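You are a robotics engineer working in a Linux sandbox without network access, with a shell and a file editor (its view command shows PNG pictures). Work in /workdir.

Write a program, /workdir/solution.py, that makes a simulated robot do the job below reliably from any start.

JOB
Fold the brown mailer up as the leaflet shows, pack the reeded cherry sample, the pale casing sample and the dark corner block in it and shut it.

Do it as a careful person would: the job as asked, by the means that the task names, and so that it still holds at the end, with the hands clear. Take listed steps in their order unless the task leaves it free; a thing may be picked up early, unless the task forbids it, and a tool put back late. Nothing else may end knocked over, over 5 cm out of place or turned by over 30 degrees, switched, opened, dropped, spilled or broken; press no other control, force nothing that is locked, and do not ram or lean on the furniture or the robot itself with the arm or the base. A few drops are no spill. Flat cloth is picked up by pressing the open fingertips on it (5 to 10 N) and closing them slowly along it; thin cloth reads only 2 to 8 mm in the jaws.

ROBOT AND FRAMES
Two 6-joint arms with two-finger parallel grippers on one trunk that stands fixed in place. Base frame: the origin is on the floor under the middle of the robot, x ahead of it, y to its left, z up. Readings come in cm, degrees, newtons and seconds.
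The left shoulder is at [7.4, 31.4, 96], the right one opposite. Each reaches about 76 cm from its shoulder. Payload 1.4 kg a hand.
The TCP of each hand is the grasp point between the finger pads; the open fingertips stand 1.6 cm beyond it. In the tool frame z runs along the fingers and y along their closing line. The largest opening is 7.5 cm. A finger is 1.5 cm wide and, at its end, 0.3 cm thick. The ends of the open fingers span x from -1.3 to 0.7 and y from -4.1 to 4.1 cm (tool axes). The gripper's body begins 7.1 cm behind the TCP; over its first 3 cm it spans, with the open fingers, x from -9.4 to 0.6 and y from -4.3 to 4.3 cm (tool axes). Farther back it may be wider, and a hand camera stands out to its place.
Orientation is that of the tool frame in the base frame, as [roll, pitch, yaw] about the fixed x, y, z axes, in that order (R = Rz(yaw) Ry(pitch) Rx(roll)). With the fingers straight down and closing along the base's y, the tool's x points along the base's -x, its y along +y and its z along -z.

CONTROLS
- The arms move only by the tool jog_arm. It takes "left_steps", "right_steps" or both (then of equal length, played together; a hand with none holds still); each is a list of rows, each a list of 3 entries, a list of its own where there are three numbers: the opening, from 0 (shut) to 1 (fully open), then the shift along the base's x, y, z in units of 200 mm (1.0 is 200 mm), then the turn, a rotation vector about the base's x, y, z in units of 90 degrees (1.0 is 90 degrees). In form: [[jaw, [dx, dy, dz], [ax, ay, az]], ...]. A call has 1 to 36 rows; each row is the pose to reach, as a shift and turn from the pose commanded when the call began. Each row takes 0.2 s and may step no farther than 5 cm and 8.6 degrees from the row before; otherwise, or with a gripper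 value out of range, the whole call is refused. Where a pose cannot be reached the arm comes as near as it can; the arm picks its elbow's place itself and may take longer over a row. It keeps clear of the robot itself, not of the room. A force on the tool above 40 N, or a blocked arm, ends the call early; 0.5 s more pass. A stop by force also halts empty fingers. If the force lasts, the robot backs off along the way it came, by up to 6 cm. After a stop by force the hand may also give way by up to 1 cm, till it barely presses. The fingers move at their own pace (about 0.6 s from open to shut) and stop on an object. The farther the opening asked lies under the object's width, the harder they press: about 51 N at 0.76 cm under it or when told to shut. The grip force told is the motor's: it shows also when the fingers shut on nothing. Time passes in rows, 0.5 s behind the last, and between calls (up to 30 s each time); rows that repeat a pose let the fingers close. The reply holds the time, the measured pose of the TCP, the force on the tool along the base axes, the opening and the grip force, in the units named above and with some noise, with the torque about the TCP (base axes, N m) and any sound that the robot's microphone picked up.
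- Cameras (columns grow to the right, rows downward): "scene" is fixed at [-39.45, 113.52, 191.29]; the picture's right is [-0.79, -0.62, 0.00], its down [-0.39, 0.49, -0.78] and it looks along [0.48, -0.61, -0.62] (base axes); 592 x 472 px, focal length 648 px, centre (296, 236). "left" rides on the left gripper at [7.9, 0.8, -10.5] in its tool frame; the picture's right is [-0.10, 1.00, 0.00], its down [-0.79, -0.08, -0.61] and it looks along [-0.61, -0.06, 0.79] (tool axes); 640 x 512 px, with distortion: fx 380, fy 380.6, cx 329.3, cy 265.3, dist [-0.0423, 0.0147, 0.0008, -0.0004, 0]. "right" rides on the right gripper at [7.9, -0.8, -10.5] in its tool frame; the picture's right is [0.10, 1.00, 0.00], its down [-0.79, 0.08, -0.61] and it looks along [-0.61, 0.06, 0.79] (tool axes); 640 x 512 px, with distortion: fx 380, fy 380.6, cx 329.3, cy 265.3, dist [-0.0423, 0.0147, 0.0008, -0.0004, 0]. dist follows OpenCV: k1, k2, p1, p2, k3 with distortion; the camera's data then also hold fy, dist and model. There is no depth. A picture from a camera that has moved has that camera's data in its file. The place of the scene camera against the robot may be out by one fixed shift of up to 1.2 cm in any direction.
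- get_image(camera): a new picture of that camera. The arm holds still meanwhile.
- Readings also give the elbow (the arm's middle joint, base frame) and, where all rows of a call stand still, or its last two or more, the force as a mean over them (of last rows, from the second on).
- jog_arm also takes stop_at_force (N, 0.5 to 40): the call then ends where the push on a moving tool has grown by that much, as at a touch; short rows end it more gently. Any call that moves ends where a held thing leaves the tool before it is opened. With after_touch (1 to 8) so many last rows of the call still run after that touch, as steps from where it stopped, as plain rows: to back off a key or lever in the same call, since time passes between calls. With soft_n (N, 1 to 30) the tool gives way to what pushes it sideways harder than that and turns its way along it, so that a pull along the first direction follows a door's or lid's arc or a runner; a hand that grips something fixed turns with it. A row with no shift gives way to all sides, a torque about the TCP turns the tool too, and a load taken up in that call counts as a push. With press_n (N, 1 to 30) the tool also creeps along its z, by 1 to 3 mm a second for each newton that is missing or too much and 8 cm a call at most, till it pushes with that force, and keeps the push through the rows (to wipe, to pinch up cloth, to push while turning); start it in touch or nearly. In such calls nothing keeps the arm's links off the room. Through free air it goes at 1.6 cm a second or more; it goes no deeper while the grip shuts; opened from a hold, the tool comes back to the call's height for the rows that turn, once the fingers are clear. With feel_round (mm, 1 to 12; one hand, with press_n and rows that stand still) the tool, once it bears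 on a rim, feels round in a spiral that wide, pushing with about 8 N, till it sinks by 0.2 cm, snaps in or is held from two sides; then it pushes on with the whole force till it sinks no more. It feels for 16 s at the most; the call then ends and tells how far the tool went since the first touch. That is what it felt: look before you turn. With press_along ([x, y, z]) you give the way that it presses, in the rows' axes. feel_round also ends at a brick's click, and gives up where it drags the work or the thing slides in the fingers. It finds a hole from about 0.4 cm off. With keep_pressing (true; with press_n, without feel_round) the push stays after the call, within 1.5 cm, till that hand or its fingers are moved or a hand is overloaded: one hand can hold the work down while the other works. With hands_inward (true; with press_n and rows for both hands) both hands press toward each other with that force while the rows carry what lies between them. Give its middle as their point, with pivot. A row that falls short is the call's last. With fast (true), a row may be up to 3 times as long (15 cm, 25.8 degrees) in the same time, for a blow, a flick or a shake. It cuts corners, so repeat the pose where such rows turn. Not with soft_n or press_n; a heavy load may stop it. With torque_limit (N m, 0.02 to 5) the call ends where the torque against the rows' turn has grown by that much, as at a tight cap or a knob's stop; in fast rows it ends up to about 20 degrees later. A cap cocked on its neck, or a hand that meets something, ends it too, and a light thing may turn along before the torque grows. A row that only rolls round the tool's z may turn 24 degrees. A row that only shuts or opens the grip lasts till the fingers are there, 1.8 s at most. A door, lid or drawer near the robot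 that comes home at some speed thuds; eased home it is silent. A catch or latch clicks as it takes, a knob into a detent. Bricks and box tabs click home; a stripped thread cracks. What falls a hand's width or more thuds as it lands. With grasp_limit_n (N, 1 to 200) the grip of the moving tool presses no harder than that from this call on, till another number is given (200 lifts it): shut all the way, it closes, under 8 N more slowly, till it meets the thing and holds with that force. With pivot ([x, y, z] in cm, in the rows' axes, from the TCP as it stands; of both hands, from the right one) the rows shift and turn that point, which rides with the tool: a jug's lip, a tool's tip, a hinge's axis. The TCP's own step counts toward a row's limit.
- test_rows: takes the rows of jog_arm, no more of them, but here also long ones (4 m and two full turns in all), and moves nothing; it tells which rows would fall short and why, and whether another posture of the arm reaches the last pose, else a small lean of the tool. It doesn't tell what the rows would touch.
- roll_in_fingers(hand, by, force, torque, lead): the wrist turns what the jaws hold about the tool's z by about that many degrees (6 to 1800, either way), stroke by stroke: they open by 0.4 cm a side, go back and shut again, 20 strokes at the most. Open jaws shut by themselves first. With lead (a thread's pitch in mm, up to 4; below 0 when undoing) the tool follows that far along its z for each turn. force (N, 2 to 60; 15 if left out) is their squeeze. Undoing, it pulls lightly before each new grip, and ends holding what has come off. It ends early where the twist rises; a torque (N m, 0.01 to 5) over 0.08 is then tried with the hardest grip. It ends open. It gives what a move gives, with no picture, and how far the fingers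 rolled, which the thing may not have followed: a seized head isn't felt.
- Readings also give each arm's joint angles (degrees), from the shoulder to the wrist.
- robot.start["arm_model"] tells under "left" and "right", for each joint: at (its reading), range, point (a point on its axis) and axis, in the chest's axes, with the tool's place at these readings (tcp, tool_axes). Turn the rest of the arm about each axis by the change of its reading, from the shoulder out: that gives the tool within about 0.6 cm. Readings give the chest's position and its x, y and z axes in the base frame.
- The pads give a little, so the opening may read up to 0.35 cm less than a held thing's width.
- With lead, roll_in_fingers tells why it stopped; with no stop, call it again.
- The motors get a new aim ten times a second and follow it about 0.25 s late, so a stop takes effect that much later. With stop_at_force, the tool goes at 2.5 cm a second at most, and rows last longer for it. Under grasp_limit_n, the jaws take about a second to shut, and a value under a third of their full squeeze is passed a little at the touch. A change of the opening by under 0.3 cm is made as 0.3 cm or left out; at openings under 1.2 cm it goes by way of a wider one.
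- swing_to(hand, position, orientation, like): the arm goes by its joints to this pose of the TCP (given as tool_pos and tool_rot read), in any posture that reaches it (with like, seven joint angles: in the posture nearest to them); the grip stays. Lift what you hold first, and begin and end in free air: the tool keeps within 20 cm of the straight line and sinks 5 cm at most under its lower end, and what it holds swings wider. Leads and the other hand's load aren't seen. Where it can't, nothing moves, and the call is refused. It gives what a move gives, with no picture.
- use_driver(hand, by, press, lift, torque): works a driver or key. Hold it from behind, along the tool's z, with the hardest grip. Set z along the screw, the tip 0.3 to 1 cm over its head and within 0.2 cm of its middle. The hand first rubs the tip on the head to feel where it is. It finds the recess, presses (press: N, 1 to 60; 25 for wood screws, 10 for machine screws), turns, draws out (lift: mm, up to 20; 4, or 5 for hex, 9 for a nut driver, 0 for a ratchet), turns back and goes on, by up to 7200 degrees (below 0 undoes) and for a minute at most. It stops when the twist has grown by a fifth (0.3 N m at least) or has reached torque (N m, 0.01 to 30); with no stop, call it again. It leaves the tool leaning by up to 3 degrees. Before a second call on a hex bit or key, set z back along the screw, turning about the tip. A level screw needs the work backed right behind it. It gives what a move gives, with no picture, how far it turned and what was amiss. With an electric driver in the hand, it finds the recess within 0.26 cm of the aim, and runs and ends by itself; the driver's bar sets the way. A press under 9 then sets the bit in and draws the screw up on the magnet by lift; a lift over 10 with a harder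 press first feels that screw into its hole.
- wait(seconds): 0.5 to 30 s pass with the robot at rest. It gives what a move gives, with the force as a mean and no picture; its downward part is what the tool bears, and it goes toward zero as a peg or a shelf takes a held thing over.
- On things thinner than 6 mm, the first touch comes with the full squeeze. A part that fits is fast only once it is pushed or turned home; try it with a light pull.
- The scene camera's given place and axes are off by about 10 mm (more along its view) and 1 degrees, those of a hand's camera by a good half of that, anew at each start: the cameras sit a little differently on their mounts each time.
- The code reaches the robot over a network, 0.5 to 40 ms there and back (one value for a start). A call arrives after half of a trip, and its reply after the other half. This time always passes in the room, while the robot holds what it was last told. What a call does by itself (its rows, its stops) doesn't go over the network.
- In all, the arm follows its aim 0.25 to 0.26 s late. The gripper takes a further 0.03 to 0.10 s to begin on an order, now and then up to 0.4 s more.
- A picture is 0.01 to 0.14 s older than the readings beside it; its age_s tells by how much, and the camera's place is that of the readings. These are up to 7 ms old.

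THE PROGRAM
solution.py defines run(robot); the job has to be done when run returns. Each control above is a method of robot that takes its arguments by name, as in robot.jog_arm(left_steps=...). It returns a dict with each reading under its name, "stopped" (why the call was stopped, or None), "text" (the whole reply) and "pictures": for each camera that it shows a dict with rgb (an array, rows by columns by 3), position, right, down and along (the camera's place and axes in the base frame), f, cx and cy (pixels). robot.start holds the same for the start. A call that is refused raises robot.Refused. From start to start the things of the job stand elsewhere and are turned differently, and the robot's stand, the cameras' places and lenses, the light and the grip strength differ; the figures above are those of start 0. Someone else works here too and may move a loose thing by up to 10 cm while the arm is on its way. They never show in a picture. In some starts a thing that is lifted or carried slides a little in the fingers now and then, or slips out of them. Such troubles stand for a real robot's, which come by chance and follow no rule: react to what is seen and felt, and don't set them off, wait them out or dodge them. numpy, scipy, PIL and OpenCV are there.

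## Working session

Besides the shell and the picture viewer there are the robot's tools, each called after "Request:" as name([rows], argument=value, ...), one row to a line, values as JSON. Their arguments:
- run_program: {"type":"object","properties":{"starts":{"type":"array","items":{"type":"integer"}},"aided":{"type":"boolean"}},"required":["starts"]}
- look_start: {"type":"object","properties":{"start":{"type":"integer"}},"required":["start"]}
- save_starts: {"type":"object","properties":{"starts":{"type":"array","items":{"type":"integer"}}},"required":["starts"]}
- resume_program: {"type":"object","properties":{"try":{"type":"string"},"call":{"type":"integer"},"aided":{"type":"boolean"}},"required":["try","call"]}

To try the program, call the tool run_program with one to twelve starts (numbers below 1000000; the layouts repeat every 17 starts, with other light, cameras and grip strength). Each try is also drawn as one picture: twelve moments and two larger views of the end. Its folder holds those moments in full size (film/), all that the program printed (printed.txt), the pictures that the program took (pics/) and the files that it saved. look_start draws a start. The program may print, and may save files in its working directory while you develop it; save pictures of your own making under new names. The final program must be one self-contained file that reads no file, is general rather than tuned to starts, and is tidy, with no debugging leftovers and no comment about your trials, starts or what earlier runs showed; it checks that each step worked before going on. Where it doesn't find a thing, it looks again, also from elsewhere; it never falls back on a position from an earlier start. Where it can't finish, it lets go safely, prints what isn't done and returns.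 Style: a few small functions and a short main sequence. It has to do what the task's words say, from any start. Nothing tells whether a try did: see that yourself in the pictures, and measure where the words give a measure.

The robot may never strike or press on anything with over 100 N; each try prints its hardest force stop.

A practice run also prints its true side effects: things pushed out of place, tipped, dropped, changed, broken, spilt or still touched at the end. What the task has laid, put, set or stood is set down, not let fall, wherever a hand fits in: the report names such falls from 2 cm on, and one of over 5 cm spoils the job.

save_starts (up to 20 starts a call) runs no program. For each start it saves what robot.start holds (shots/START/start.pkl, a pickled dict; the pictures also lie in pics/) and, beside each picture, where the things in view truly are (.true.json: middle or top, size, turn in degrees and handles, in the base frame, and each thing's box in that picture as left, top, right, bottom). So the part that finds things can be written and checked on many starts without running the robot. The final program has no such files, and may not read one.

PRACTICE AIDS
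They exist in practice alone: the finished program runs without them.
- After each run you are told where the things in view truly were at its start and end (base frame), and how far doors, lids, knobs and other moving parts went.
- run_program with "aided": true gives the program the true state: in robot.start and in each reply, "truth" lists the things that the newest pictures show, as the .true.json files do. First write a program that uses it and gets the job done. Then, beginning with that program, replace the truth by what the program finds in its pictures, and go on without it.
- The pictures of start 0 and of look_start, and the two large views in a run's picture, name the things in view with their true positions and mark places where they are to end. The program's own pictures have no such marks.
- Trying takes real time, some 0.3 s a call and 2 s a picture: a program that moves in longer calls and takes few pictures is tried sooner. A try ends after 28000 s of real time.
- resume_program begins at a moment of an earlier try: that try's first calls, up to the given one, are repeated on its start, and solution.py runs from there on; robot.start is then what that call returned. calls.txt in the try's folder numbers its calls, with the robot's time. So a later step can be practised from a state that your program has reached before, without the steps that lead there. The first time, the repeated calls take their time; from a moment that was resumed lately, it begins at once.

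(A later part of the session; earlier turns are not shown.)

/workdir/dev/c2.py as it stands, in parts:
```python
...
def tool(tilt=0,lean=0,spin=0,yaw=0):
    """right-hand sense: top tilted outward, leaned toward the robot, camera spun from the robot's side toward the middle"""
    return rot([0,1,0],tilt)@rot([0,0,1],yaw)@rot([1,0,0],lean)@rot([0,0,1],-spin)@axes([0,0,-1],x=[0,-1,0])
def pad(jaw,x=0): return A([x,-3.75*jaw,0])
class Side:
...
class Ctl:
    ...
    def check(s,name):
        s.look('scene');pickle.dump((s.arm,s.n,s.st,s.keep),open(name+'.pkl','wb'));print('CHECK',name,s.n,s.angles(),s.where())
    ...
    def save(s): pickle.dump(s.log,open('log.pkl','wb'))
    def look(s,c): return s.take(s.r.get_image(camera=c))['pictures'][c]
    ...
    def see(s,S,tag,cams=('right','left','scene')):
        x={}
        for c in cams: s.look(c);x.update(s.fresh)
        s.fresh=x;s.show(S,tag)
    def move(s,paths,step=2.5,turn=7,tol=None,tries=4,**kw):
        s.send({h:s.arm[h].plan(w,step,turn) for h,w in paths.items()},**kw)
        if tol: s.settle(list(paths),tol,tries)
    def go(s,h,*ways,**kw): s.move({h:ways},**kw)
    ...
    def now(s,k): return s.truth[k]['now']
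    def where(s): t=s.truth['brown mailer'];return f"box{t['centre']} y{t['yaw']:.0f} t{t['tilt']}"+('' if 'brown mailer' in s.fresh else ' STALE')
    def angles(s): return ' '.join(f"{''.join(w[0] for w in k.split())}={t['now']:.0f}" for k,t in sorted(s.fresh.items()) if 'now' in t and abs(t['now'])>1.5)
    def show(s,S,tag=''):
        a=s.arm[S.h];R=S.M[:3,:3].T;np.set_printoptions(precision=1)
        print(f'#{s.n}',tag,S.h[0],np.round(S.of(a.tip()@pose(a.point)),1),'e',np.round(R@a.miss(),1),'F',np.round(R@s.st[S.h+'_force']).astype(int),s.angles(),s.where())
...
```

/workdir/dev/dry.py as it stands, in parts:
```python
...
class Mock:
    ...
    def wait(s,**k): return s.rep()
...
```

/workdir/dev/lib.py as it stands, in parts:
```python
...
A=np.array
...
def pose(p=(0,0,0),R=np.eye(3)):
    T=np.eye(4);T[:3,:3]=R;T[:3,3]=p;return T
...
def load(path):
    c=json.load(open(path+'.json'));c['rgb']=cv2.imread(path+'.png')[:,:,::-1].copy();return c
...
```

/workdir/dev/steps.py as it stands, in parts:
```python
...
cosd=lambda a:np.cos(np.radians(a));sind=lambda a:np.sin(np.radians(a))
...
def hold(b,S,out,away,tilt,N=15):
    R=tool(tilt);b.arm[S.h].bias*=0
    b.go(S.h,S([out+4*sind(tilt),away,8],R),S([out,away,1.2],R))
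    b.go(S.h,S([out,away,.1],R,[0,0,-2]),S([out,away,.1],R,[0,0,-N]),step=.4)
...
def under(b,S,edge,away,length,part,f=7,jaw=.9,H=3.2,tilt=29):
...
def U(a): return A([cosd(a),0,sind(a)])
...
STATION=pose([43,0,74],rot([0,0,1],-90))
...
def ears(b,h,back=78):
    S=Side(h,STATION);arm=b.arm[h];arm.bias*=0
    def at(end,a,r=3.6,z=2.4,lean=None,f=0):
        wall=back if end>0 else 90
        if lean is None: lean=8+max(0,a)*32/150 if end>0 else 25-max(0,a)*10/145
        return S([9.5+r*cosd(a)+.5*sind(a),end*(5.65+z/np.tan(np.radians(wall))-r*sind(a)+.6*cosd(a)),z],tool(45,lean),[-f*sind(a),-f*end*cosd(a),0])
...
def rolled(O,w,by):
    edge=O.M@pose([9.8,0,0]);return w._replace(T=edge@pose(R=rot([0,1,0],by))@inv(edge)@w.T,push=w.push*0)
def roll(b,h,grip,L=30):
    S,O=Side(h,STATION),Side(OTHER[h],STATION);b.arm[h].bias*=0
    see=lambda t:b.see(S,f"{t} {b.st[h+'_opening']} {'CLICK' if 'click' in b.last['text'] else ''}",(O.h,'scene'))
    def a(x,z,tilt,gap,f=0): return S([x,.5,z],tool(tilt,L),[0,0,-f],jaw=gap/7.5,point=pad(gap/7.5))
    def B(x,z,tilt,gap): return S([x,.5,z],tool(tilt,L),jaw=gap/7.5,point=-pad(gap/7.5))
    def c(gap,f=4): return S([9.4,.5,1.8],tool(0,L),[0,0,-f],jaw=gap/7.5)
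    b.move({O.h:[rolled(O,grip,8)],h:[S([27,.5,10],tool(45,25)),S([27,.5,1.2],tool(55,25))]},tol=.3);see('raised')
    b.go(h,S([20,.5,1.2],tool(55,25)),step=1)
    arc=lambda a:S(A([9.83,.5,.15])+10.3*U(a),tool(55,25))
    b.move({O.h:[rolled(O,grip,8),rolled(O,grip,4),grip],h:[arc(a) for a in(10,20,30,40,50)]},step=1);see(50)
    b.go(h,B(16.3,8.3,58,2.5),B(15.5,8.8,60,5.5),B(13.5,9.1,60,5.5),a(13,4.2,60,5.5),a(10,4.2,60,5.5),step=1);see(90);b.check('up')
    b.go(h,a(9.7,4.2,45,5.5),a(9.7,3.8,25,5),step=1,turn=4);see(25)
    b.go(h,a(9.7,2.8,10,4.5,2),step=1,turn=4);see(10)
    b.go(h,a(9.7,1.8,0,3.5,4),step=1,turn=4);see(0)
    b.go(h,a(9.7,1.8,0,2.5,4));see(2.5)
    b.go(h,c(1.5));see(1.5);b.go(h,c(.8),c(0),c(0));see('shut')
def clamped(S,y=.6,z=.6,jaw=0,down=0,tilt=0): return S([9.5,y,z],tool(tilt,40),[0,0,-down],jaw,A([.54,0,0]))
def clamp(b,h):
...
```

Request:
resume_program(try="043_start16", call=103, aided=true)

```text
start 16: the program ran to its end; ended at 286 s after 65 calls; force stops 0; side effects: sample box right front ear is still touched; sample box right back ear is still touched; picture: runs/045_start16/film.png
truly, at the start (base frame, cm): brown mailer middle [41.6, -4.5, 74.1], turned -86.0 degrees; reeded cherry sample middle [33.2, 26.8, 74.9], turned 104.0 degrees; brown mailer inside top [42.0, -4.5, 74.3], turned -86.0 degrees; pale casing sample middle [57.8, 17.8, 74.9], turned -105.0 degrees; dark corner block middle [48.6, -40.5, 74.9], turned -137.0 degrees; brown mailer right front ear middle [33.8, -17.1, 74.1], turned to -0.0 degrees (shut 90.0, open 0.0); brown mailer right outer wall middle [42.5, -17.5, 74.1], turned to -0.0 degrees (shut 90.0, open 0.0); brown mailer right wall top middle [42.8, -20.9, 74.1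], turned to 0.0 degrees (shut 90.0, open 0.0); brown mailer right inner wall middle [43.1, -24.4, 74.1], turned to 0.0 degrees (shut 90.0, open 0.0); brown mailer front wall middle [32.8, -5.2, 74.1], turned to 0.0 degrees (shut 90.0, open 0.0); brown mailer right back ear middle [51.1, -15.8, 74.1], turned to 0.0 degrees (shut 90.0, open 0.0); brown mailer left front ear middle [32.0, 6.8, 74.1], turned to -0.0 degrees (shut 90.0, open 0.0); brown mailer left inner wall middle [40.1, 15.4, 74.1], turned to 0.0 degrees (shut 90.0, open 0.0); brown mailer left wall top middle [40.3, 11.9, 74.1], turned to 0.0 degrees (shut 90.0, open 0.0); brown mailer left outer wall middle [40.6, 8.5, 74.1], turned to -0.0 degrees (shut 90.0, open 0.0); brown mailer back wall middle [50.4, -3.8, 74.1], turned to -0.0 degrees (shut 90.0, open 0.0)
truly, at the end (base frame, cm): brown mailer middle [44.0, -0.7, 74.1], turned -94.0 degrees; reeded cherry sample middle [32.8, 28.1, 74.9], turned 114.0 degrees; pale casing sample middle [57.6, 20.7, 74.9], turned -109.0 degrees; dark corner block middle [48.6, -40.5, 74.9], turned -137.0 degrees; brown mailer left front ear middle [41.5, 9.7, 77.1], turned to 72.6 degrees (shut 90.0, open 0.0); brown mailer right front ear middle [40.2, -9.9, 77.1], turned to 90.9 degrees (shut 90.0, open 0.0); brown mailer right back ear middle [46.4, -10.3, 77.1], turned to 91.6 degrees (shut 90.0, open 0.0); brown mailer right outer wall middle [43.1, -13.7, 74.2], turned to 0.8 degrees (shut 90.0, open 0.0); brown mailer left outer wall middle [44.9, 12.2, 74.2], turned to 0.4 degrees (shut 90.0, open 0.0); brown mailer left back ear middle [47.9, 9.4, 77.1], turned to 70.0 degrees (shut 90.0, open 0.0); brown mailer left wall top middle [45.2, 15.7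, 74.4], turned to 30.7 degrees (shut 90.0, open 0.0); brown mailer right wall top middle [42.8, -17.2, 74.3], turned to 1.1 degrees (shut 90.0, open 0.0); brown mailer left inner wall middle [45.4, 18.6, 76.1], turned to -0.5 degrees (shut 90.0, open 0.0); brown mailer right inner wall middle [42.6, -20.6, 74.4], turned to 0.8 degrees (shut 90.0, open 0.0); brown mailer front wall middle [38.4, -0.3, 77.3], turned to 90.6 degrees (shut 90.0, open 0.0); brown mailer left lid wing middle [49.5, 9.9, 86.0], turned to 11.8 degrees (shut 90.0, open 0.0)
truly, parts that move: brown mailer right front ear turns from 90 (shut) to 0 (open) degrees: -0 at the start, -0 to 91.1 on the way, 90.9 at the end; brown mailer right outer wall turns from 90 (shut) to 0 (open) degrees: -0 at the start, -0 to 5.8 on the way, 0.8 at the end; brown mailer right wall top turns from 90 (shut) to 0 (open) degrees: 0 at the start, 0 to 1.1 on the way, 1.1 at the end; brown mailer right inner wall turns from 90 (shut) to 0 (open) degrees: 0 at the start, 0 to 0.8 on the way, 0.8 at the end; brown mailer front wall turns from 90 (shut) to 0 (open) degrees: 0 at the start, 0 to 91 on the way, 90.6 at the end; brown mailer right back ear turns from 90 (shut) to 0 (open) degrees: 0 at the start, 0 to 91.8 on the way, 91.6 at the end; brown mailer left front ear turns from 90 (shut) to 0 (open) degrees: -0 at the start, -0 to 152.6 on the way, 72.6 at the end; brown mailer left inner wall turns from 90 (shut) to 0 (open) degrees: 0 at the start, -0.5 to 0 on the way, -0.5 at the end
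.6 2.4] e [0.1 0.3 0. ] F [ 7 -3  4] bw=92 lbe=120 llw=21 rbe=90 rfe=89 box[43.7, -0.9, 74.3] y-92 t1
#117 held l [6.6 3.5 2.4] e [0.  0.2 0. ] F [ 5 -1  1] bw=92 lbe=120 llw=24 rbe=90 rfe=90 box[43.7, -1.0, 74.3] y-92 t1
#121 75 l [10.8 -2.3  2.5] e [-0.1 -0.   0.1] F [ 3 -1  0] fw=91 lbe=70 lfe=53 rbe=90 rfe=90 box[43.7, -1.0, 74.1] y-92 t0
#123 120 l [ 8.2 -2.4  2.3] e [ 0.1 -0.2 -0.1] F [ 3  0 -3] fw=91 lbe=70 lfe=111 rbe=90 rfe=90 box[43.7, -1.0, 74.1] y-92 t0
#124 150 l [ 6.9 -3.3  2.3] e [ 0.2  0.1 -0.1] F [ 1  4 -3] bw=92 fw=91 lbe=70 lfe=152 rbe=90 rfe=90 box[43.5, -1.1, 74.1] y-91 t0
#127 held l [ 6.8 -3.3  2.3] e [ 0.2 -0.  -0.1] F [ 2  3 -2] bw=92 fw=91 lbe=70 lfe=153 rbe=90 rfe=90 box[43.5, -1.1, 74.1] y-91 t0
#131 ears l [14.1  0.8  9. ] e [ 0.2 -0.2 -0. ] F [-1  0 -3] fw=91 lbe=70 lfe=90 llw=9 rbe=90 rfe=90 box[43.5, -1.1, 74.1] y-91 t0
CHECK ears 132 fw=91 lbe=70 lfe=90 llw=9 rbe=90 rfe=90 box[43.5, -1.1, 74.1] y-91 t0
#136 raised 0.0  l [27.1  0.5  1.1] e [ 0.1  0.  -0.1] F [-1 -2  1] bw=92 fw=91 rbe=90 rfe=90 row=5 box[43.5, -0.3, 75.7] y-89 t7
#140 50 0.0  l [16.9  0.3  7.6] e [ 0.4 -0.2 -0.4] F [ 0  1 -1] fw=91 lbe=70 lfe=90 llw=9 lwt=31 rbe=89 rfe=89 box[43.2, -0.3, 74.2] y-89 t0
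#143 90 5.44  l [10.1  0.2  4. ] e [ 0.1 -0.2 -0.2] F [ 3 -3  4] fw=91 lbe=81 lfe=90 llw=9 lwt=31 rbe=89 rfe=89 box[43.2, -0.3, 74.1] y-89 t0
CHECK up 144 fw=91 lbe=81 lfe=90 llw=9 lwt=31 rbe=89 rfe=89 box[43.2, -0.3, 74.1] y-89 t0
#147 25 5.17  l [9.9 0.5 3.7] e [ 0.2  0.  -0.1] F [1 0 0] bw=92 fw=91 lbe=82 lfe=90 llw=8 lwt=31 rbe=89 rfe=89 box[43.2, -0.3, 74.1] y-89 t0
#150 10 4.49  l [11.4  0.   2.1] e [ 1.7 -0.4 -0.8] F [ 5 -4  2] fw=91 lbe=70 lfe=90 llw=10 lwt=31 rbe=90 rfe=90 box[43.3, -0.3, 74.1] y-90 t0
#153 0 3.54  l [12.7 -0.4  1. ] e [ 3.  -0.8 -1. ] F [ 8 -3  4] fw=91 lbe=70 lfe=80 lwt=31 rbe=91 rfe=90 box[43.5, -0.5, 74.1] y-91 t0
#156 2.5 2.52  l [12.3 -0.3  1. ] e [ 2.6 -0.7 -0.9] F [2 2 0] fw=91 lbe=70 lfe=60 lwt=31 rbe=91 rfe=91 box[43.7, -0.8, 74.1] y-92 t0
#159 1.5 1.63  l [10.7  0.4  1. ] e [ 1.3 -0.1 -0.8] F [0 3 0] fw=91 lbe=70 lfe=56 lwt=31 rbe=92 rfe=91 box[43.9, -0.8, 74.1] y-93 t0
#162 shut 0.85  l [10.3  1.4  1.4] e [ 0.9  0.9 -0.4] F [ 1  1 -2] fw=91 lbe=70 lfe=67 lwt=31 rbe=92 rfe=91 box[44.1, -0.7, 74.3] y-95 t1
CHECK roll 163 fw=91 lbe=70 lfe=67 lwt=31 rbe=92 rfe=91 box[44.1, -0.7, 74.3] y-95 t1
#168 open l [9.5 0.4 1.7] e [ 0.1 -0.1 -0.1] F [ 0  0 -2] fw=91 lbe=70 lfe=73 llw=12 lwt=31 rbe=92 rfe=91 box[44.0, -0.7, 74.1] y-94 t0
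```

```bash
cd /workdir; python - <<'E'
s=open('dev/steps.py').read()
s=s.replace("def at(end,a,r=3.6,z=2.4,lean=None,f=0):","def at(end,a,r=3.6,z=3.1,lean=None,f=0):").replace("lean=8+max(0,a)*32/150 if end>0","lean=np.interp(a,[0,45,85],[10,25,45]) if end>0")
open('dev/steps.py','w').write(s)
E
cat > solution.py <<'E'
import sys; sys.path.insert(0,'/workdir/dev')
from steps import *
def run(robot):
    b=Ctl(robot,resume='043_start16/clamp');h='left';o='right'
    S=Side('left',STATION);O=Side('right',STATION)
    try:
        ears(b,h,90);b.check('ears')
        if b.now('left back ear')>80:
            roll(b,h,clamped(O,.6,.7,0,10));b.check('roll')
            b.go(h,S([9.4,.5,1.8],tool(0,30),jaw=.4));b.wait(2);b.see(S,'open')
    except Trouble as e: print('TROUBLE',e)
    b.save()
E
python dev/dry.py 043_start16/clamp | tail -20
```

```text
dry done
```

Request:
resume_program(try="043_start16", call=103, aided=true)

```text
start 16: the program ran to its end; ended at 282 s after 65 calls; force stops 0; side effects: sample box right front ear is still touched; sample box right back ear is still touched; sample box left inner is still touched; picture: runs/046_start16/film.png
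truly, at the start (base frame, cm): brown mailer middle [41.6, -4.5, 74.1], turned -86.0 degrees; reeded cherry sample middle [33.2, 26.8, 74.9], turned 104.0 degrees; brown mailer inside top [42.0, -4.5, 74.3], turned -86.0 degrees; pale casing sample middle [57.8, 17.8, 74.9], turned -105.0 degrees; dark corner block middle [48.6, -40.5, 74.9], turned -137.0 degrees; brown mailer right front ear middle [33.8, -17.1, 74.1], turned to -0.0 degrees (shut 90.0, open 0.0); brown mailer right outer wall middle [42.5, -17.5, 74.1], turned to -0.0 degrees (shut 90.0, open 0.0); brown mailer right wall top middle [42.8, -20.9, 74.1], turned to 0.0 degrees (shut 90.0, open 0.0); brown mailer right inner wall middle [43.1, -24.4, 74.1], turned to 0.0 degrees (shut 90.0, open 0.0); brown mailer front wall middle [32.8, -5.2, 74.1], turned to 0.0 degrees (shut 90.0, open 0.0); brown mailer right back ear middle [51.1, -15.8, 74.1], turned to 0.0 degrees (shut 90.0, open 0.0); brown mailer left front ear middle [32.0, 6.8, 74.1], turned to -0.0 degrees (shut 90.0, open 0.0); brown mailer left inner wall middle [40.1, 15.4, 74.1], turned to 0.0 degrees (shut 90.0, open 0.0); brown mailer left wall top middle [40.3, 11.9, 74.1], turned to 0.0 degrees (shut 90.0, open 0.0); brown mailer left outer wall middle [40.6, 8.5, 74.1], turned to -0.0 degrees (shut 90.0, open 0.0); brown mailer back wall middle [50.4, -3.8, 74.1], turned to -0.0 degrees (shut 90.0, open 0.0)
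truly, at the end (base frame, cm): brown mailer middle [43.4, -0.6, 74.1], turned -90.0 degrees; reeded cherry sample middle [32.8, 28.1, 74.9], turned 114.0 degrees; pale casing sample middle [57.6, 20.7, 74.9], turned -109.0 degrees; dark corner block middle [48.6, -40.5, 74.9], turned -137.0 degrees; brown mailer left outer wall middle [43.5, 9.2, 77.3], turned to 90.3 degrees (shut 90.0, open 0.0); brown mailer left inner wall middle [43.5, 8.1, 77.9], turned to 122.1 degrees (shut 90.0, open 0.0); brown mailer left front ear middle [40.4, 8.9, 77.2], turned to 89.9 degrees (shut 90.0, open 0.0); brown mailer right front ear middle [40.2, -10.0, 77.2], turned to 90.3 degrees (shut 90.0, open 0.0); brown mailer left wall top middle [43.5, 8.9, 80.7], turned to 46.9 degrees (shut 90.0, open 0.0); brown mailer right back ear middle [46.4, -10.1, 77.1], turned to 90.4 degrees (shut 90.0, open 0.0); brown mailer right outer wall middle [43.3, -13.6, 74.2], turned to 0.7 degrees (shut 90.0, open 0.0); brown mailer right wall top middle [43.3, -17.1, 74.2], turned to 0.9 degrees (shut 90.0, open 0.0); brown mailer right inner wall middle [43.3, -20.5, 74.4], turned to 0.7 degrees (shut 90.0, open 0.0); brown mailer front wall middle [37.8, -0.5, 77.3], turned to 90.3 degrees (shut 90.0, open 0.0); brown mailer left lid wing middle [49.1, 10.4, 86.0], turned to -2.4 degrees (shut 90.0, open 0.0); brown mailer back wall middle [49.0, -0.6, 77.3], turned to 91.4 degrees (shut 90.0, open 0.0)
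truly, parts that move: brown mailer right front ear turns from 90 (shut) to 0 (open) degrees: -0 at the start, -0 to 90.9 on the way, 90.3 at the end; brown mailer right outer wall turns from 90 (shut) to 0 (open) degrees: -0 at the start, -0 to 7.1 on the way, 0.7 at the end; brown mailer right wall top turns from 90 (shut) to 0 (open) degrees: 0 at the start, 0 to 0.9 on the way, 0.9 at the end; brown mailer right inner wall turns from 90 (shut) to 0 (open) degrees: 0 at the start, 0 to 0.7 on the way, 0.7 at the end; brown mailer front wall turns from 90 (shut) to 0 (open) degrees: 0 at the start, 0 to 91 on the way, 90.3 at the end; brown mailer right back ear turns from 90 (shut) to 0 (open) degrees: 0 at the start, 0 to 91.1 on the way, 90.4 at the end; brown mailer left front ear turns from 90 (shut) to 0 (open) degrees: -0 at the start, -0 to 155.7 on the way, 89.9 at the end; brown mailer left inner wall turns from 90 (shut) to 0 (open) degrees: 0 at the start, 0 to 133.6 on the way, 122.1 at the end
l [6.6 3.4 3.1] e [-0.   0.1 -0. ] F [ 2 -2  1] bw=92 lbe=147 rbe=89 rfe=89 box[43.1, -0.4, 74.1] y-89 t0
#118 75 l [10.8 -2.3  3.3] e [-0.2 -0.   0.2] F [ 2 -4  2] fw=91 lbe=87 lfe=68 rbe=89 rfe=89 box[43.1, -0.4, 74.1] y-89 t0
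#119 120 l [ 8.1 -2.5  3.2] e [ 0.  -0.3  0.1] F [ 2 -3  0] fw=91 lbe=87 lfe=116 rbe=89 rfe=89 box[43.1, -0.4, 74.1] y-89 t0
#123 150 l [ 6.6 -3.5  3.1] e [-0.1 -0.1  0. ] F [ 0  2 -2] bw=92 fw=91 lbe=87 lfe=153 rbe=89 rfe=89 box[43.0, -0.4, 74.1] y-89 t0
#126 held l [ 6.6 -3.5  3.1] e [-0.1 -0.1  0. ] F [ 0  1 -2] bw=92 fw=91 lbe=87 lfe=152 rbe=89 rfe=89 box[43.0, -0.4, 74.1] y-89 t0
#130 ears l [14.   0.8  9.1] e [ 0.  -0.1  0.1] F [ 0  0 -3] fw=91 lbe=87 lfe=90 rbe=89 rfe=89 box[43.0, -0.4, 74.1] y-89 t0
CHECK ears 131 fw=91 lbe=87 lfe=90 rbe=89 rfe=89 box[43.0, -0.4, 74.1] y-89 t0
#136 raised 0.0  l [27.1  0.4  1.1] e [ 0.1 -0.1 -0.1] F [-3 -1  2] bw=92 fw=91 rbe=89 rfe=89 row=6 box[43.5, -0.2, 75.7] y-89 t8
#140 50 0.0  l [16.8  0.5  7.7] e [ 0.4  0.  -0.3] F [ 2  3 -4] fw=91 lfe=89 liw=7 low=42 lwt=8 rbe=89 rfe=90 box[43.2, -0.3, 74.3] y-89 t1
#143 90 5.54  l [11.2  1.4  4.1] e [ 1.2  0.9 -0.1] F [ 6 -2  3] lbe=90 lfe=90 liw=14 llw=-8 low=90 lwt=14 rbe=90 rfe=90 box[43.3, -0.4, 74.2] y-90 t0
CHECK up 144 lbe=90 lfe=90 liw=14 llw=-8 low=90 lwt=14 rbe=90 rfe=90 box[43.3, -0.4, 74.2] y-90 t0
#147 25 4.9  l [10.1  2.3  5.3] e [0.4 1.8 1.6] F [ 5 -2  6] lbe=90 lfe=90 liw=58 llw=-5 low=90 lwt=25 rbe=91 rfe=91 box[43.6, -0.8, 74.1] y-91 t0
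#150 10 4.62  l [9.  2.1 4.1] e [-0.7  1.6  1.4] F [ 4 -3  5] bw=92 lbe=91 lfe=91 liw=92 llw=-3 low=90 lwt=25 rbe=91 rfe=91 box[43.6, -0.8, 74.1] y-91 t0
#153 0 3.26  l [9.2 0.9 1.6] e [-0.5  0.4 -0.1] F [ 1 -2  3] bw=92 fw=90 lbe=92 lfe=93 liw=129 low=90 lwt=25 rbe=91 rfe=91 box[43.6, -0.8, 74.1] y-91 t0
#156 2.5 2.52  l [9.2 0.7 1.6] e [-0.5  0.2 -0.2] F [-4  4  0] fw=90 lbe=90 lfe=90 liw=134 low=90 lwt=27 rbe=91 rfe=91 box[43.6, -0.8, 74.1] y-91 t0
#159 1.5 1.6  l [8.5 0.6 1.6] e [-0.9  0.1 -0.2] F [-4  3  0] fw=90 lbe=90 lfe=90 liw=128 low=90 lwt=42 rbe=91 rfe=91 box[43.5, -0.7, 74.1] y-91 t0
#162 shut 0.82  l [9.  0.5 1.5] e [-0.4 -0.  -0.3] F [-4  1  1] fw=90 lbe=90 lfe=90 liw=125 low=90 lwt=54 rbe=90 rfe=90 box[43.4, -0.6, 74.1] y-91 t0
CHECK roll 163 fw=90 lbe=90 lfe=90 liw=124 low=90 lwt=55 rbe=90 rfe=90 box[43.4, -0.6, 74.1] y-91 t0
#168 open l [9.2 0.3 1.6] e [-0.2 -0.2 -0.2] F [-2  1 -2] bw=91 fw=90 lbe=90 lfe=90 liw=122 llw=-2 low=90 lwt=47 rbe=90 rfe=90 box[43.4, -0.6, 74.1] y-90 t0
```

```bash
cd /workdir
cat > tmp/hist.py <<'E'
import pickle,sys,numpy as np
L=pickle.load(open(f'/workdir/runs/{sys.argv[1]}/log.pkl','rb'));keys=sys.argv[2].split(',');last=None
for l in L:
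    t={''.join(w[0] for w in x['name'].replace('brown mailer ','').split()):x.get('now',x.get('tilt')) for x in l['truth'] or []}
    v=[t.get(k) for k in keys]
    if v!=last: print(l['n'],round(l['st']['t']),v,end=' | ')
    last=v
print()
E
python tmp/hist.py 034_start16 bw,l,fw,bm; python tmp/hist.py 035_start16 bw,l,fw,bm; cat runs/035_start16/printed.txt | head -20; sed -n 3,40p runs/034_start16/solution.py; cat runs/034_start16/printed.txt
```

```text
17 38 [0.0, -0.0, -0.0, 0] | 20 47 [-0.0, 0.1, -0.0, 0] | 25 55 [2.5, 0.1, 0.7, 3] | 26 60 [0.1, 0.0, 0.9, 0] | 30 67 [-0.0, 0.0, 0.4, 0] | 31 69 [2.9, 0.0, 0.7, 3] | 32 74 [11.1, 0.2, 4.1, 11] | 33 76 [12.5, 0.2, 4.2, 13] | 34 80 [9.5, 0.2, 3.3, 10] | 35 82 [30.2, 0.4, 4.9, 31] | 36 86 [30.7, 0.4, 3.9, 31] | 37 91 [26.9, None, 3.6, 30] | 38 94 [23.5, None, 2.6, 29] | 39 96 [84.2, 0.6, 4.3, 84] | 40 99 [129.4, 0.5, -0.0, 130] | 41 101 [139.9, 31.1, -3.9, 171] | 42 109 [139.7, 31.6, -4.4, 171] | 44 116 [89.9, 13.8, -1.2, 90] | 45 121 [80.3, 13.7, -0.4, 80] | 
17 38 [0.0, -0.0, -0.0, 0] | 20 47 [-0.0, 0.1, -0.0, 0] | 24 53 [0.1, 0.1, -0.2, 0] | 25 55 [2.2, 0.1, 0.5, 2] | 26 60 [0.1, 0.0, 0.9, 0] | 30 67 [-0.0, 0.0, 0.5, 0] | 31 69 [2.9, 0.0, 0.6, 3] | 32 74 [11.2, 0.2, 4.1, 11] | 33 75 [12.1, 0.2, 4.0, 12] | 34 80 [9.1, 0.2, 3.3, 9] | 35 82 [30.3, 0.4, 4.9, 31] | 36 85 [30.7, 0.5, 4.0, 31] | 37 91 [27.2, None, 3.9, 31] | 38 98 [136.4, 5.4, 0.6, 142] | 39 107 [136.5, 5.4, 0.6, 142] | 41 112 [81.4, 0.3, -1.4, 82] | 42 113 [81.2, 0.2, -1.3, 81] | 46 121 [75.1, 0.2, -1.2, 75] | 50 128 [80.3, 0.3, -0.5, 81] | 51 132 [67.1, 0.3, 88.7, 0] | 52 136 [67.4, 0.1, 85.7, 2] | 53 137 [67.4, 0.1, 87.5, 1] | 56 140 [67.6, None, 87.7, 1] | 57 141 [67.8, None, 87.8, 1] | 58 143 [None, None, 89.9, 1] | 59 144 [89.5, None, 90.0, 0] | 60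 146 [86.4, None, 90.4, 0] | 61 153 [86.5, None, 90.4, 0] | 62 153 [86.5, 0.6, 90.4, 0] | 63 157 [77.8, 0.6, 90.4, 0] | 68 169 [77.8, None, 90.4, 0] | 
under 1
#34 fork r [ 9.9 -2.6  2. ] e [ 0.4 -0.6 -0.7] F [-1 -4  0] bw=9 fw=3 box[41.4, -9.6, 75.1] y-1 t9
#36 pinch r [ 3.2 -4.2  5.5] e [ 0.2 -0.2 -0.3] F [2 0 2] bw=31 fw=4 box[41.5, -8.7, 77.1] y-1 t31
#38 flip r [ 3.9 -4.   7.3] e [-0.2  0.   0.8] F [ 2 -3  8] bw=136 l=5 box[41.5, -17.7, 78.2] y0 t142
#40 held r [ 3.9 -4.   7.3] e [-0.2  0.   0.8] F [ 3 -1  7] bw=136 l=5 box[41.5, -17.7, 78.3] y0 t142
#45 back r [-12.1  -3.7  10.7] e [-0.1  0.3  0.4] F [2 1 8] bw=81 low=-2 box[42.1, 2.8, 79.8] y-1 t81
#47 free r [21.5 -4.1 25.2] e [-0.5 -0.1 -0.8] F [-1 -5 -3] bw=75 box[42.0, 2.2, 79.7] y-1 t75
CHECK ell 48 bw=75 box[42.0, 2.2, 79.7] y-1 t75
#50 pinch l [ 3.1 -5.  14.4] e [-0. -0. -0.] F [-1  0  0] bw=80 box[42.0, 2.8, 79.8] y-1 t81
0.2
  near left 0.15 [ 60.  59.  42.  84. 125.  55.]
#51 down l [-5.7 -5.2  3.3] e [-0.  -0.2 -0. ] F [-5  2  0] bw=67 fw=89 box[41.9, -1.6, 74.2] y-1 t0
#54 turned l [ 4.9 -5.3  3.2] e [-0.1  0.3 -0.1] F [ 1 -1  3] bw=67 fw=88 box[43.5, -0.8, 74.3] y-89 t1
CHECK o2 55 bw=67 fw=88 box[43.5, -0.8, 74.3] y-89 t1
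#58 45 r [12.7  4.6  2. ] e [ 0.3  0.6 -0.2] F [ 3  5 -2] fw=90 rbe=18 box[42.7, -0.6, 74.2] y-90 t1
#59 90 r [10.9  3.3  1.9] e [ 0.9  0.8 -0.3] F [ 2  5 -2] bw=90 fw=90 rbe=56 box[42.7, -0.6, 74.2] y-90 t0
#60 145 r [8.1 3.4 1.5] e [ 1.2 -0.  -0.7] F [4 1 3] bw=86 fw=90 rbe=114 rlw=3 box[42.8, -0.2, 74.2] y-89 t0
#62 held r [8.  3.4 1.4] e [ 1.2 -0.  -0.8] F [4 0 3] bw=86 fw=90 rbe=115 box[42.8, -0.2, 74.2] y-88 t0
#63 back ear r [12.3 -8.2  2. ] e [-0.  -0.2 -0.2] F [ 1 -2  4] bw=78 fw=90 rbe=67 box[42.8, -0.2, 74.2] y-89 t0
#64 45 r [12.4 -4.5  1.6] e [-0.  -0.9 -0.6] F [ 2 -4  2] bw=78 fw=90 rbe=67 rfe=36 box[42.8, -0.2, 74.2] y-89 t0
def run(robot):
    b=Ctl(robot,resume='033_start16/o1')
    try:
        back_wall(b);b.check('ell')
    except Trouble as e: print('TROUBLE',e)
    b.save()
under 1
#34 fork r [ 9.9 -2.5  2.1] e [ 0.4 -0.5 -0.5] F [-1 -5  0] bw=10 fw=3 box[41.5, -9.5, 75.1] y0 t10
#36 pinch r [ 3.1 -4.3  5.4] e [ 0.1 -0.3 -0.3] F [ 2 -1  3] bw=31 fw=4 box[41.5, -8.7, 77.1] y-1 t31
#38 slid r [28.3 -4.1  6. ] e [-0.5 -0.1  0.2] F [-4 -1  2] bw=24 fw=3 box[41.7, -33.8, 77.8] y-1 t29
#39 90 r [19.7 -4.  10.5] e [-0.5  0.   0.1] F [1 2 3] bw=84 fw=4 box[41.6, -29.0, 79.8] y-1 t84
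#40 130 r [13.4 -3.7  8.2] e [-0.2  0.3  0.2] F [ 2 -1  3] bw=129 box[41.9, -26.4, 78.5] y0 t130
#41 165 r [ 9.9 -3.2  4.9] e [-0.4  0.8  2.1] F [ 2 -5 13] bw=140 fw=-4 lbe=-6 l=31 box[42.7, -24.6, 78.3] y2 t171
#43 held r [ 9.8 -3.2  4.9] e [-0.4  0.8  2.1] F [ 5 -4 13] bw=140 fw=-4 lbe=-6 l=32 box[42.7, -24.6, 78.3] y2 t171
#44 back r [-11.2  -3.7  10.9] e [0.2 0.3 0.4] F [ 4 -4  0] bw=90 l=14 box[42.2, 1.2, 79.8] y-1 t90
  near right 0.21 [-8. 23. 67. 84. 81. -4.]
#46 free r [22.  -0.1 25.9] e [ 0.  -0.1 -0. ] F [-1 -6 -4] bw=80 l=14 box[42.2, 0.2, 79.7] y-1 t80
CHECK ell 47 bw=80 l=14 box[42.2, 0.2, 79.7] y-1 t80
```

```bash
cd /workdir; python - <<'E'
s=open('dev/steps.py').read()
a=s.index('def roll(b,h,');z=s.index('def clamped(')
s=s[:a]+'''def raise_side(b,h,grip,L=30):
    S,O=Side(h,STATION),Side(OTHER[h],STATION);b.arm[h].bias*=0
    def B(x,z,tilt,gap): return S([x,.5,z],tool(tilt,L),jaw=gap/7.5,point=-pad(gap/7.5))
    b.move({O.h:[rolled(O,grip,8)],h:[S([27,.5,10],tool(45,25)),S([27,.5,1.2],tool(55,25))]},tol=.3)
    b.go(h,S([20,.5,1.2],tool(55,25)),step=1)
    arc=lambda a:S(A([9.83,.5,.15])+10.3*U(a),tool(55,25))
    b.move({O.h:[rolled(O,grip,8),rolled(O,grip,4),grip],h:[arc(a) for a in(10,20,30,40,50)]},step=1)
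    b.go(h,B(16.3,8.3,58,2.5),B(14.5,8,55,4.7),B(12,8.8,55,4.7),B(10,9.2,55,4.7),step=1,tol=.25);b.see(S,'up',(O.h,'scene'))
def roll(b,h,L=30):
    S,O=Side(h,STATION),Side(OTHER[h],STATION)
    def see(t): c='CLICK' if 'click' in b.last['text'] else '';b.see(S,f"{t} {b.st[h+'_opening']} {c}",(O.h,'scene'))
    def B(x,z,tilt,gap,fx=0,fz=0): return S([x,.3,z],tool(tilt,L),[-fx,0,-fz],jaw=gap/7.5,point=-pad(gap/7.5)+[.3,0,0])
    top=lambda a:B(9.83-2.8*sind(a)+.2*cosd(a),6.44+2.8*cosd(a)+.2*sind(a),50,4.8,4*cosd(a),4*sind(a))
    for ts in((15,30,45),(60,75),(90,100)): b.go(h,*map(top,ts),step=.6,tol=.25);see(ts[-1])
    b.wait(5)
    def inner(a,r,tilt):
        x=9.13-r*cosd(a)-.15*sind(a);return B(x,6.44-r*sind(a)+.15*cosd(a),tilt,(10-x)/cosd(tilt),0,4)
    for ps in(((10,2.1,35),(25,2.2,20)),((45,2.5,10),),((60,3,3),(72,3.8,0)),((82,4.3,0),),((90,4.6,0),)):
        b.go(h,*[inner(*p) for p in ps],step=.4,turn=4,tol=.25);see(ps[-1][0])
'''+s[z:]
open('dev/steps.py','w').write(s)
E
cat > solution.py <<'E'
import sys; sys.path.insert(0,'/workdir/dev')
from steps import *
def run(robot):
    b=Ctl(robot,resume='046_start16/ears');h='left';o='right'
    S=Side('left',STATION);O=Side('right',STATION)
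    try:
        g=clamped(O,.6,.7,0,10)
        for f in(8,6,5,4,3,2):
            b.go(o,g,g,grasp_limit_n=f);b.wait(2);b.see(O,f,('left','scene'))
            if b.now('back wall')<91: break
        b.go(o,g,g,grasp_limit_n=200)
        raise_side(b,h,g);b.check('up')
        roll(b,h);b.check('roll')
        b.go(h,S([9.4,.5,1.8],tool(0,30),jaw=.4));b.wait(2);b.see(S,'open')
    except Trouble as e: print('TROUBLE',e)
    b.save()
E
python dev/dry.py 046_start16/ears | tail -20
```

```text
dry done
```

Request:
resume_program(try="046_start16", call=131, aided=true)

```text
start 16: the program crashed; ended at 260 s after 4 calls; force stops 0; side effects: sample box is still touched; sample box right front ear is still touched; sample box right back ear is still touched; sample box right side is still touched; picture: runs/047_start16/film.png
truly, at the start (base frame, cm): brown mailer middle [41.6, -4.5, 74.1], turned -86.0 degrees; reeded cherry sample middle [33.2, 26.8, 74.9], turned 104.0 degrees; brown mailer inside top [42.0, -4.5, 74.3], turned -86.0 degrees; pale casing sample middle [57.8, 17.8, 74.9], turned -105.0 degrees; dark corner block middle [48.6, -40.5, 74.9], turned -137.0 degrees; brown mailer right front ear middle [33.8, -17.1, 74.1], turned to -0.0 degrees (shut 90.0, open 0.0); brown mailer right outer wall middle [42.5, -17.5, 74.1], turned to -0.0 degrees (shut 90.0, open 0.0); brown mailer right wall top middle [42.8, -20.9, 74.1], turned to 0.0 degrees (shut 90.0, open 0.0); brown mailer right inner wall middle [43.1, -24.4, 74.1], turned to 0.0 degrees (shut 90.0, open 0.0); brown mailer front wall middle [32.8, -5.2, 74.1], turned to 0.0 degrees (shut 90.0, open 0.0); brown mailer right back ear middle [51.1, -15.8,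 74.1], turned to 0.0 degrees (shut 90.0, open 0.0); brown mailer left front ear middle [32.0, 6.8, 74.1], turned to -0.0 degrees (shut 90.0, open 0.0); brown mailer left inner wall middle [40.1, 15.4, 74.1], turned to 0.0 degrees (shut 90.0, open 0.0); brown mailer left wall top middle [40.3, 11.9, 74.1], turned to 0.0 degrees (shut 90.0, open 0.0); brown mailer left outer wall middle [40.6, 8.5, 74.1], turned to -0.0 degrees (shut 90.0, open 0.0); brown mailer back wall middle [50.4, -3.8, 74.1], turned to -0.0 degrees (shut 90.0, open 0.0)
truly, at the end (base frame, cm): brown mailer middle [43.0, -0.4, 74.1], turned -89.0 degrees; reeded cherry sample middle [32.8, 28.1, 74.9], turned 114.0 degrees; brown mailer inside top [43.4, -0.4, 74.3], turned -89.0 degrees; pale casing sample middle [57.6, 20.7, 74.9], turned -109.0 degrees; dark corner block middle [48.6, -40.5, 74.9], turned -137.0 degrees; brown mailer right front ear middle [40.1, -10.0, 77.1], turned to 88.7 degrees (shut 90.0, open 0.0); brown mailer right back ear middle [46.2, -9.9, 77.1], turned to 88.7 degrees (shut 90.0, open 0.0); brown mailer right outer wall middle [43.2, -13.4, 74.2], turned to 0.2 degrees (shut 90.0, open 0.0); brown mailer left lid wing middle [48.0, 10.7, 86.0], turned to -1.4 degrees (shut 90.0, open 0.0); brown mailer right wall top middle [43.3, -16.9, 74.2], turned to -0.0 degrees (shut 90.0, open 0.0); brown mailer left back ear middle [45.9, 9.3, 77.1], turned to 86.5 degrees (shut 90.0, open 0.0); brown mailer left front ear middle [39.7, 9.1, 77.1], turned to 89.5 degrees (shut 90.0, open 0.0); brown mailer left wall top middle [42.7, 16.1, 74.2], turned to -0.0 degrees (shut 90.0, open 0.0); brown mailer left outer wall middle [42.8, 12.6, 74.2], turned to 0.3 degrees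 (shut 90.0, open 0.0); brown mailer right inner wall middle [43.3, -20.3, 74.2], turned to -0.0 degrees (shut 90.0, open 0.0); brown mailer front wall middle [37.4, -0.5, 77.3], turned to 90.9 degrees (shut 90.0, open 0.0)
truly, parts that move: brown mailer right front ear turns from 90 (shut) to 0 (open) degrees: -0 at the start, -0 to 88.9 on the way, 88.7 at the end; brown mailer right outer wall turns from 90 (shut) to 0 (open) degrees: -0 at the start, -0 to 0.3 on the way, 0.2 at the end; brown mailer right wall top turns from 90 (shut) to 0 (open) degrees: 0 at the start, 0 to 0 on the way, -0 at the end; brown mailer right inner wall turns from 90 (shut) to 0 (open) degrees: 0 at the start, 0 to 0 on the way, -0 at the end; brown mailer front wall turns from 90 (shut) to 0 (open) degrees: 0 at the start, 0 to 91 on the way, 90.9 at the end; brown mailer right back ear turns from 90 (shut) to 0 (open) degrees: 0 at the start, 0 to 88.9 on the way, 88.7 at the end; brown mailer left front ear turns from 90 (shut) to 0 (open) degrees: -0 at the start, -0 to 155.7 on the way, 89.5 at the end; brown mailer left inner wall turns from 90 (shut) to 0 (open) degrees: 0 at the start, 0 to 0 on the way, -0 at the end
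#135 8 r [ 9.7 -0.3  0.1] e [ 0.2 -0.9 -0.7] F [1 1 6] fw=91 lbe=86 lfe=90 rbe=89 rfe=89 box[43.0, -0.4, 74.1] y-89 t0
Traceback (most recent call last):
  File "solution.py", line 10, in run
    if b.now('back wall')<91: break
       ~~~~~^^^^^^^^^^^^^
  File "/workdir/dev/c2.py", line 115, in now
    def now(s,k): return s.truth[k]['now']
                         ~~~~~~~^^^
KeyError: 'back wall'
```

```bash
cd /workdir; python - <<'E'
s=open('dev/c2.py').read()
s=s.replace("    def where(s):","""    def bw(s):
        if 'back wall' in s.fresh: return s.now('back wall')
        for k in('left back ear','right back ear'):
            if k in s.fresh: a=A(s.fresh[k]['axis']);return 90-np.degrees(np.arctan(a[0]/a[2]))
    def where(s):""")
open('dev/c2.py','w').write(s)
E
sed -i "s/if b.now('back wall')<91: break/print(b.bw())\n            if b.bw()<91: break/" solution.py
```

```text
(no output)
```

Request:
resume_program(try="046_start16", call=131, aided=true)

```text
start 16: the program ran to its end; ended at 340 s after 92 calls; force stops 0; side effects: sample box right front ear is still touched; sample box right back ear is still touched; sample box left inner is still touched; picture: runs/048_start16/film.png
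truly, at the start (base frame, cm): brown mailer middle [41.6, -4.5, 74.1], turned -86.0 degrees; reeded cherry sample middle [33.2, 26.8, 74.9], turned 104.0 degrees; brown mailer inside top [42.0, -4.5, 74.3], turned -86.0 degrees; pale casing sample middle [57.8, 17.8, 74.9], turned -105.0 degrees; dark corner block middle [48.6, -40.5, 74.9], turned -137.0 degrees; brown mailer right front ear middle [33.8, -17.1, 74.1], turned to -0.0 degrees (shut 90.0, open 0.0); brown mailer right outer wall middle [42.5, -17.5, 74.1], turned to -0.0 degrees (shut 90.0, open 0.0); brown mailer right wall top middle [42.8, -20.9, 74.1], turned to 0.0 degrees (shut 90.0, open 0.0); brown mailer right inner wall middle [43.1, -24.4, 74.1], turned to 0.0 degrees (shut 90.0, open 0.0); brown mailer front wall middle [32.8, -5.2, 74.1], turned to 0.0 degrees (shut 90.0, open 0.0); brown mailer right back ear middle [51.1, -15.8, 74.1], turned to 0.0 degrees (shut 90.0, open 0.0); brown mailer left front ear middle [32.0, 6.8, 74.1], turned to -0.0 degrees (shut 90.0, open 0.0); brown mailer left inner wall middle [40.1, 15.4, 74.1], turned to 0.0 degrees (shut 90.0, open 0.0); brown mailer left wall top middle [40.3, 11.9, 74.1], turned to 0.0 degrees (shut 90.0, open 0.0); brown mailer left outer wall middle [40.6, 8.5, 74.1], turned to -0.0 degrees (shut 90.0, open 0.0); brown mailer back wall middle [50.4, -3.8, 74.1], turned to -0.0 degrees (shut 90.0, open 0.0)
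truly, at the end (base frame, cm): brown mailer middle [43.3, 0.2, 74.2], turned -90.0 degrees; reeded cherry sample middle [32.8, 28.1, 74.9], turned 114.0 degrees; pale casing sample middle [57.6, 20.7, 74.9], turned -109.0 degrees; dark corner block middle [48.6, -40.5, 74.9], turned -137.0 degrees; brown mailer left inner wall middle [43.3, 8.7, 78.0], turned to 116.4 degrees (shut 90.0, open 0.0); brown mailer left outer wall middle [43.3, 10.1, 77.4], turned to 89.4 degrees (shut 90.0, open 0.0); brown mailer right front ear middle [40.2, -9.3, 77.2], turned to 89.5 degrees (shut 90.0, open 0.0); brown mailer left front ear middle [40.2, 9.7, 77.2], turned to 89.5 degrees (shut 90.0, open 0.0); brown mailer left wall top middle [43.3, 9.9, 80.8], turned to 45.9 degrees (shut 90.0, open 0.0); brown mailer right back ear middle [46.4, -9.3, 77.1], turned to 89.7 degrees (shut 90.0, open 0.0); brown mailer right outer wall middle [43.3, -12.8, 74.2], turned to 0.7 degrees (shut 90.0, open 0.0); brown mailer right wall top middle [43.3, -16.2, 74.2], turned to 1.1 degrees (shut 90.0, open 0.0); brown mailer left lid wing middle [48.9, 11.2, 86.0], turned to -1.5 degrees (shut 90.0, open 0.0); brown mailer right inner wall middle [43.3, -19.7, 74.4], turned to 0.8 degrees (shut 90.0, open 0.0); brown mailer front wall middle [37.7, 0.2, 77.3], turned to 90.2 degrees (shut 90.0, open 0.0); brown mailer back wall middle [48.9, 0.2, 77.4], turned to 91.4 degrees (shut 90.0, open 0.0)
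truly, parts that move: brown mailer right front ear turns from 90 (shut) to 0 (open) degrees: -0 at the start, -0 to 90.3 on the way, 89.5 at the end; brown mailer right outer wall turns from 90 (shut) to 0 (open) degrees: -0 at the start, -0 to 6.5 on the way, 0.7 at the end; brown mailer right wall top turns from 90 (shut) to 0 (open) degrees: 0 at the start, 0 to 1.2 on the way, 1.1 at the end; brown mailer right inner wall turns from 90 (shut) to 0 (open) degrees: 0 at the start, 0 to 0.8 on the way, 0.8 at the end; brown mailer front wall turns from 90 (shut) to 0 (open) degrees: 0 at the start, 0 to 90.9 on the way, 90.2 at the end; brown mailer right back ear turns from 90 (shut) to 0 (open) degrees: 0 at the start, 0 to 90.4 on the way, 89.7 at the end; brown mailer left front ear turns from 90 (shut) to 0 (open) degrees: -0 at the start, -0 to 90.2 on the way, 89.5 at the end; brown mailer left inner wall turns from 90 (shut) to 0 (open) degrees: 0 at the start, 0 to 135.1 on the way, 116.4 at the end
0.7] F [1 1 6] fw=91 lbe=86 lfe=90 rbe=89 rfe=89 box[43.0, -0.4, 74.1] y-89 t0
92.29061004263853
#139 6 r [ 9.8 -0.2  0. ] e [ 0.3 -0.8 -0.7] F [0 1 5] fw=91 lbe=86 lfe=90 rbe=89 rfe=89 box[43.0, -0.4, 74.1] y-89 t0
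92.29061004263853
#143 5 r [ 9.7 -0.3  0.1] e [ 0.2 -0.9 -0.7] F [0 1 6] fw=91 lbe=86 lfe=90 rbe=89 rfe=89 box[43.0, -0.4, 74.1] y-89 t0
92.29061004263853
#147 4 r [ 9.8 -0.3  0.1] e [ 0.3 -0.8 -0.6] F [ 1 -1  6] fw=91 lbe=86 lfe=90 rbe=89 rfe=89 box[43.0, -0.4, 74.1] y-89 t0
92.29061004263853
#151 3 r [ 9.8 -0.3  0.1] e [ 0.3 -0.8 -0.6] F [0 0 7] fw=91 lbe=86 lfe=89 rbe=89 rfe=89 box[43.0, -0.4, 74.1] y-89 t0
92.29061004263853
#155 2 r [ 9.8 -0.3  0.1] e [ 0.3 -0.9 -0.6] F [ 1 -1  6] fw=91 lbe=86 lfe=89 rbe=89 rfe=89 box[43.0, -0.4, 74.1] y-89 t0
92.29061004263853
#165 up l [10.2  0.6  9. ] e [ 0.2  0.1 -0.1] F [2 0 2] lbe=89 lfe=89 liw=5 llw=-5 low=85 lwt=6 rbe=89 rfe=89 box[43.3, -0.4, 74.2] y-90 t0
CHECK up 166 lbe=89 lfe=89 liw=5 llw=-5 low=85 lwt=6 rbe=89 rfe=89 box[43.3, -0.4, 74.2] y-90 t0
#172 45 4.73  l [7.9 0.1 8.5] e [-0.1 -0.2 -0.1] F [ 3 -3  5] lbe=90 lfe=90 liw=23 llw=-7 low=90 lwt=17 rbe=90 rfe=90 box[43.4, -0.5, 74.1] y-90 t0
#176 75 4.73  l [7.1 0.1 7.5] e [-0.  -0.2  0.1] F [ 6 -3  8] lbe=90 lfe=90 liw=48 llw=-6 low=90 lwt=19 rbe=90 rfe=90 box[43.4, -0.5, 74.1] y-90 t0
#182 100 4.76  l [6.9 0.3 6.3] e [-0.2 -0.   0.2] F [ 2 -1  8] lbe=90 lfe=90 liw=76 llw=-3 low=90 lwt=21 rbe=90 rfe=90 box[43.5, -0.5, 74.1] y-90 t0
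#187 25 3.09  l [6.9 0.5 5.7] e [-0.1  0.2  0.1] F [-2  3  3] lbe=90 lfe=90 liw=98 llw=-3 low=90 lwt=21 rbe=90 rfe=90 box[43.5, -0.5, 74.1] y-90 t0
#194 45 2.79  l [7.2 0.2 4.8] e [-0.1 -0.1 -0. ] F [-1  0  1] lbe=90 lfe=90 liw=116 llw=-3 low=90 lwt=21 rbe=90 rfe=90 box[43.5, -0.5, 74.1] y-90 t0
#201 72 2.01  l [ 7.7 -0.1  2.8] e [-0.1 -0.4 -0.1] F [-3  0 -1] fw=90 lbe=90 lfe=90 liw=133 llw=-3 low=90 lwt=27 rbe=90 rfe=90 box[43.4, -0.4, 74.1] y-90 t0
  left tool 204 2
#209 82 1.6  l [8.8 0.1 1.6] e [ 0.4 -0.2 -0.6] F [-2  1  2] fw=90 lbe=90 lfe=90 liw=126 low=90 lwt=45 rbe=89 rfe=89 box[43.3, 0.2, 74.2] y-90 t0
  left tool 212 2
#217 90 1.02  l [9.3 0.1 1.5] e [ 0.4 -0.2 -0.3] F [-1  1 -1] fw=90 lbe=90 lfe=90 liw=121 low=90 lwt=57 rbe=90 rfe=89 box[43.3, 0.2, 74.2] y-90 t0
CHECK roll 218 fw=90 lbe=90 lfe=90 liw=121 low=90 lwt=57 rbe=90 rfe=89 box[43.3, 0.2, 74.2] y-90 t0
#223 open l [9.5 1.  2.1] e [0.1 0.5 0.3] F [-1 -1  0] bw=91 fw=90 lbe=90 lfe=90 liw=116 low=89 lwt=46 rbe=90 rfe=90 box[43.3, 0.2, 74.2] y-90 t0
```

```bash
cd /workdir
cat > solution.py <<'E'
import sys; sys.path.insert(0,'/workdir/dev')
from steps import *
def run(robot):
    b=Ctl(robot,resume='033_start16/o1')
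    try:
        box=b.box();S,O=Side('right',box),Side('left',box);pivot=A([-5.65,-4,.15]);h=S.h;b.keep['box']=box
        b.go(h,S([18,0,14],tool(7,0,90),jaw=.9));hold(b,O,8.5,0,55,14);b.look(h)
        under(b,S,11.95,-2,17.6,'base')
        b.go(h,*[S(pivot+17.6*U(a)+[0,4-a/6,0],tool(54,a-10),jaw=.7,point=pad(.7)+[0,0,-2.4]) for a in(18,26,34)])
        b.go(h,*[S(pivot+10.3*U(33),tool(56,24),jaw=j,point=pad(j)) for j in(.7,.5,.4,.3,.2,.1,.04,0,0,0)],step=1);b.show(S,'pinch')
        b.go(O.h,O([8.5,0,.3],tool(55)),O([12,0,3.5],tool(55)),O([32,0,10],tool(30)),O([42,0,25],tool(10)))
        W=lambda base,y,down=0,jaw=0,r=10.3:S(pivot+(r-4.5)*U(base)+[box[1,3]+5.65-y,2,0],tool(90-base,24),[0,0,-down],jaw,[0,0,4.93])
        b.go(h,W(33,-28),*[W(t,-28,3) for t in range(40,126,5)]);b.check('pre')
        for t,f in((135,6),(142,10),(148,14),(152,18),(156,22),(160,26)):
            b.go(h,W(t,-28,f),turn=3);b.wait(2);b.see(S,f'{t} {f}',('scene',))
        b.wait(6)
        b.go(h,W(140,-28,10),*[W(t,-28,2) for t in range(130,89,-10)],W(90,-20),W(90,4),tol=.2);b.show(S,'back')
        b.go(h,W(90,4,jaw=.3),W(90,4,jaw=.7),W(90,4,jaw=.7,r=22),S([22,-4,26],tool(10,10),jaw=.7));b.look('scene');b.show(S,'free')
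        b.keep['flat']=pose([box[0,3],4-5.65,74],box[:3,:3]);b.check('ell')
    except Trouble as e: print('TROUBLE',e)
    b.save()
E
python dev/dry.py 033_start16/o1 | tail -20
```

```text
under 0
dry done
```

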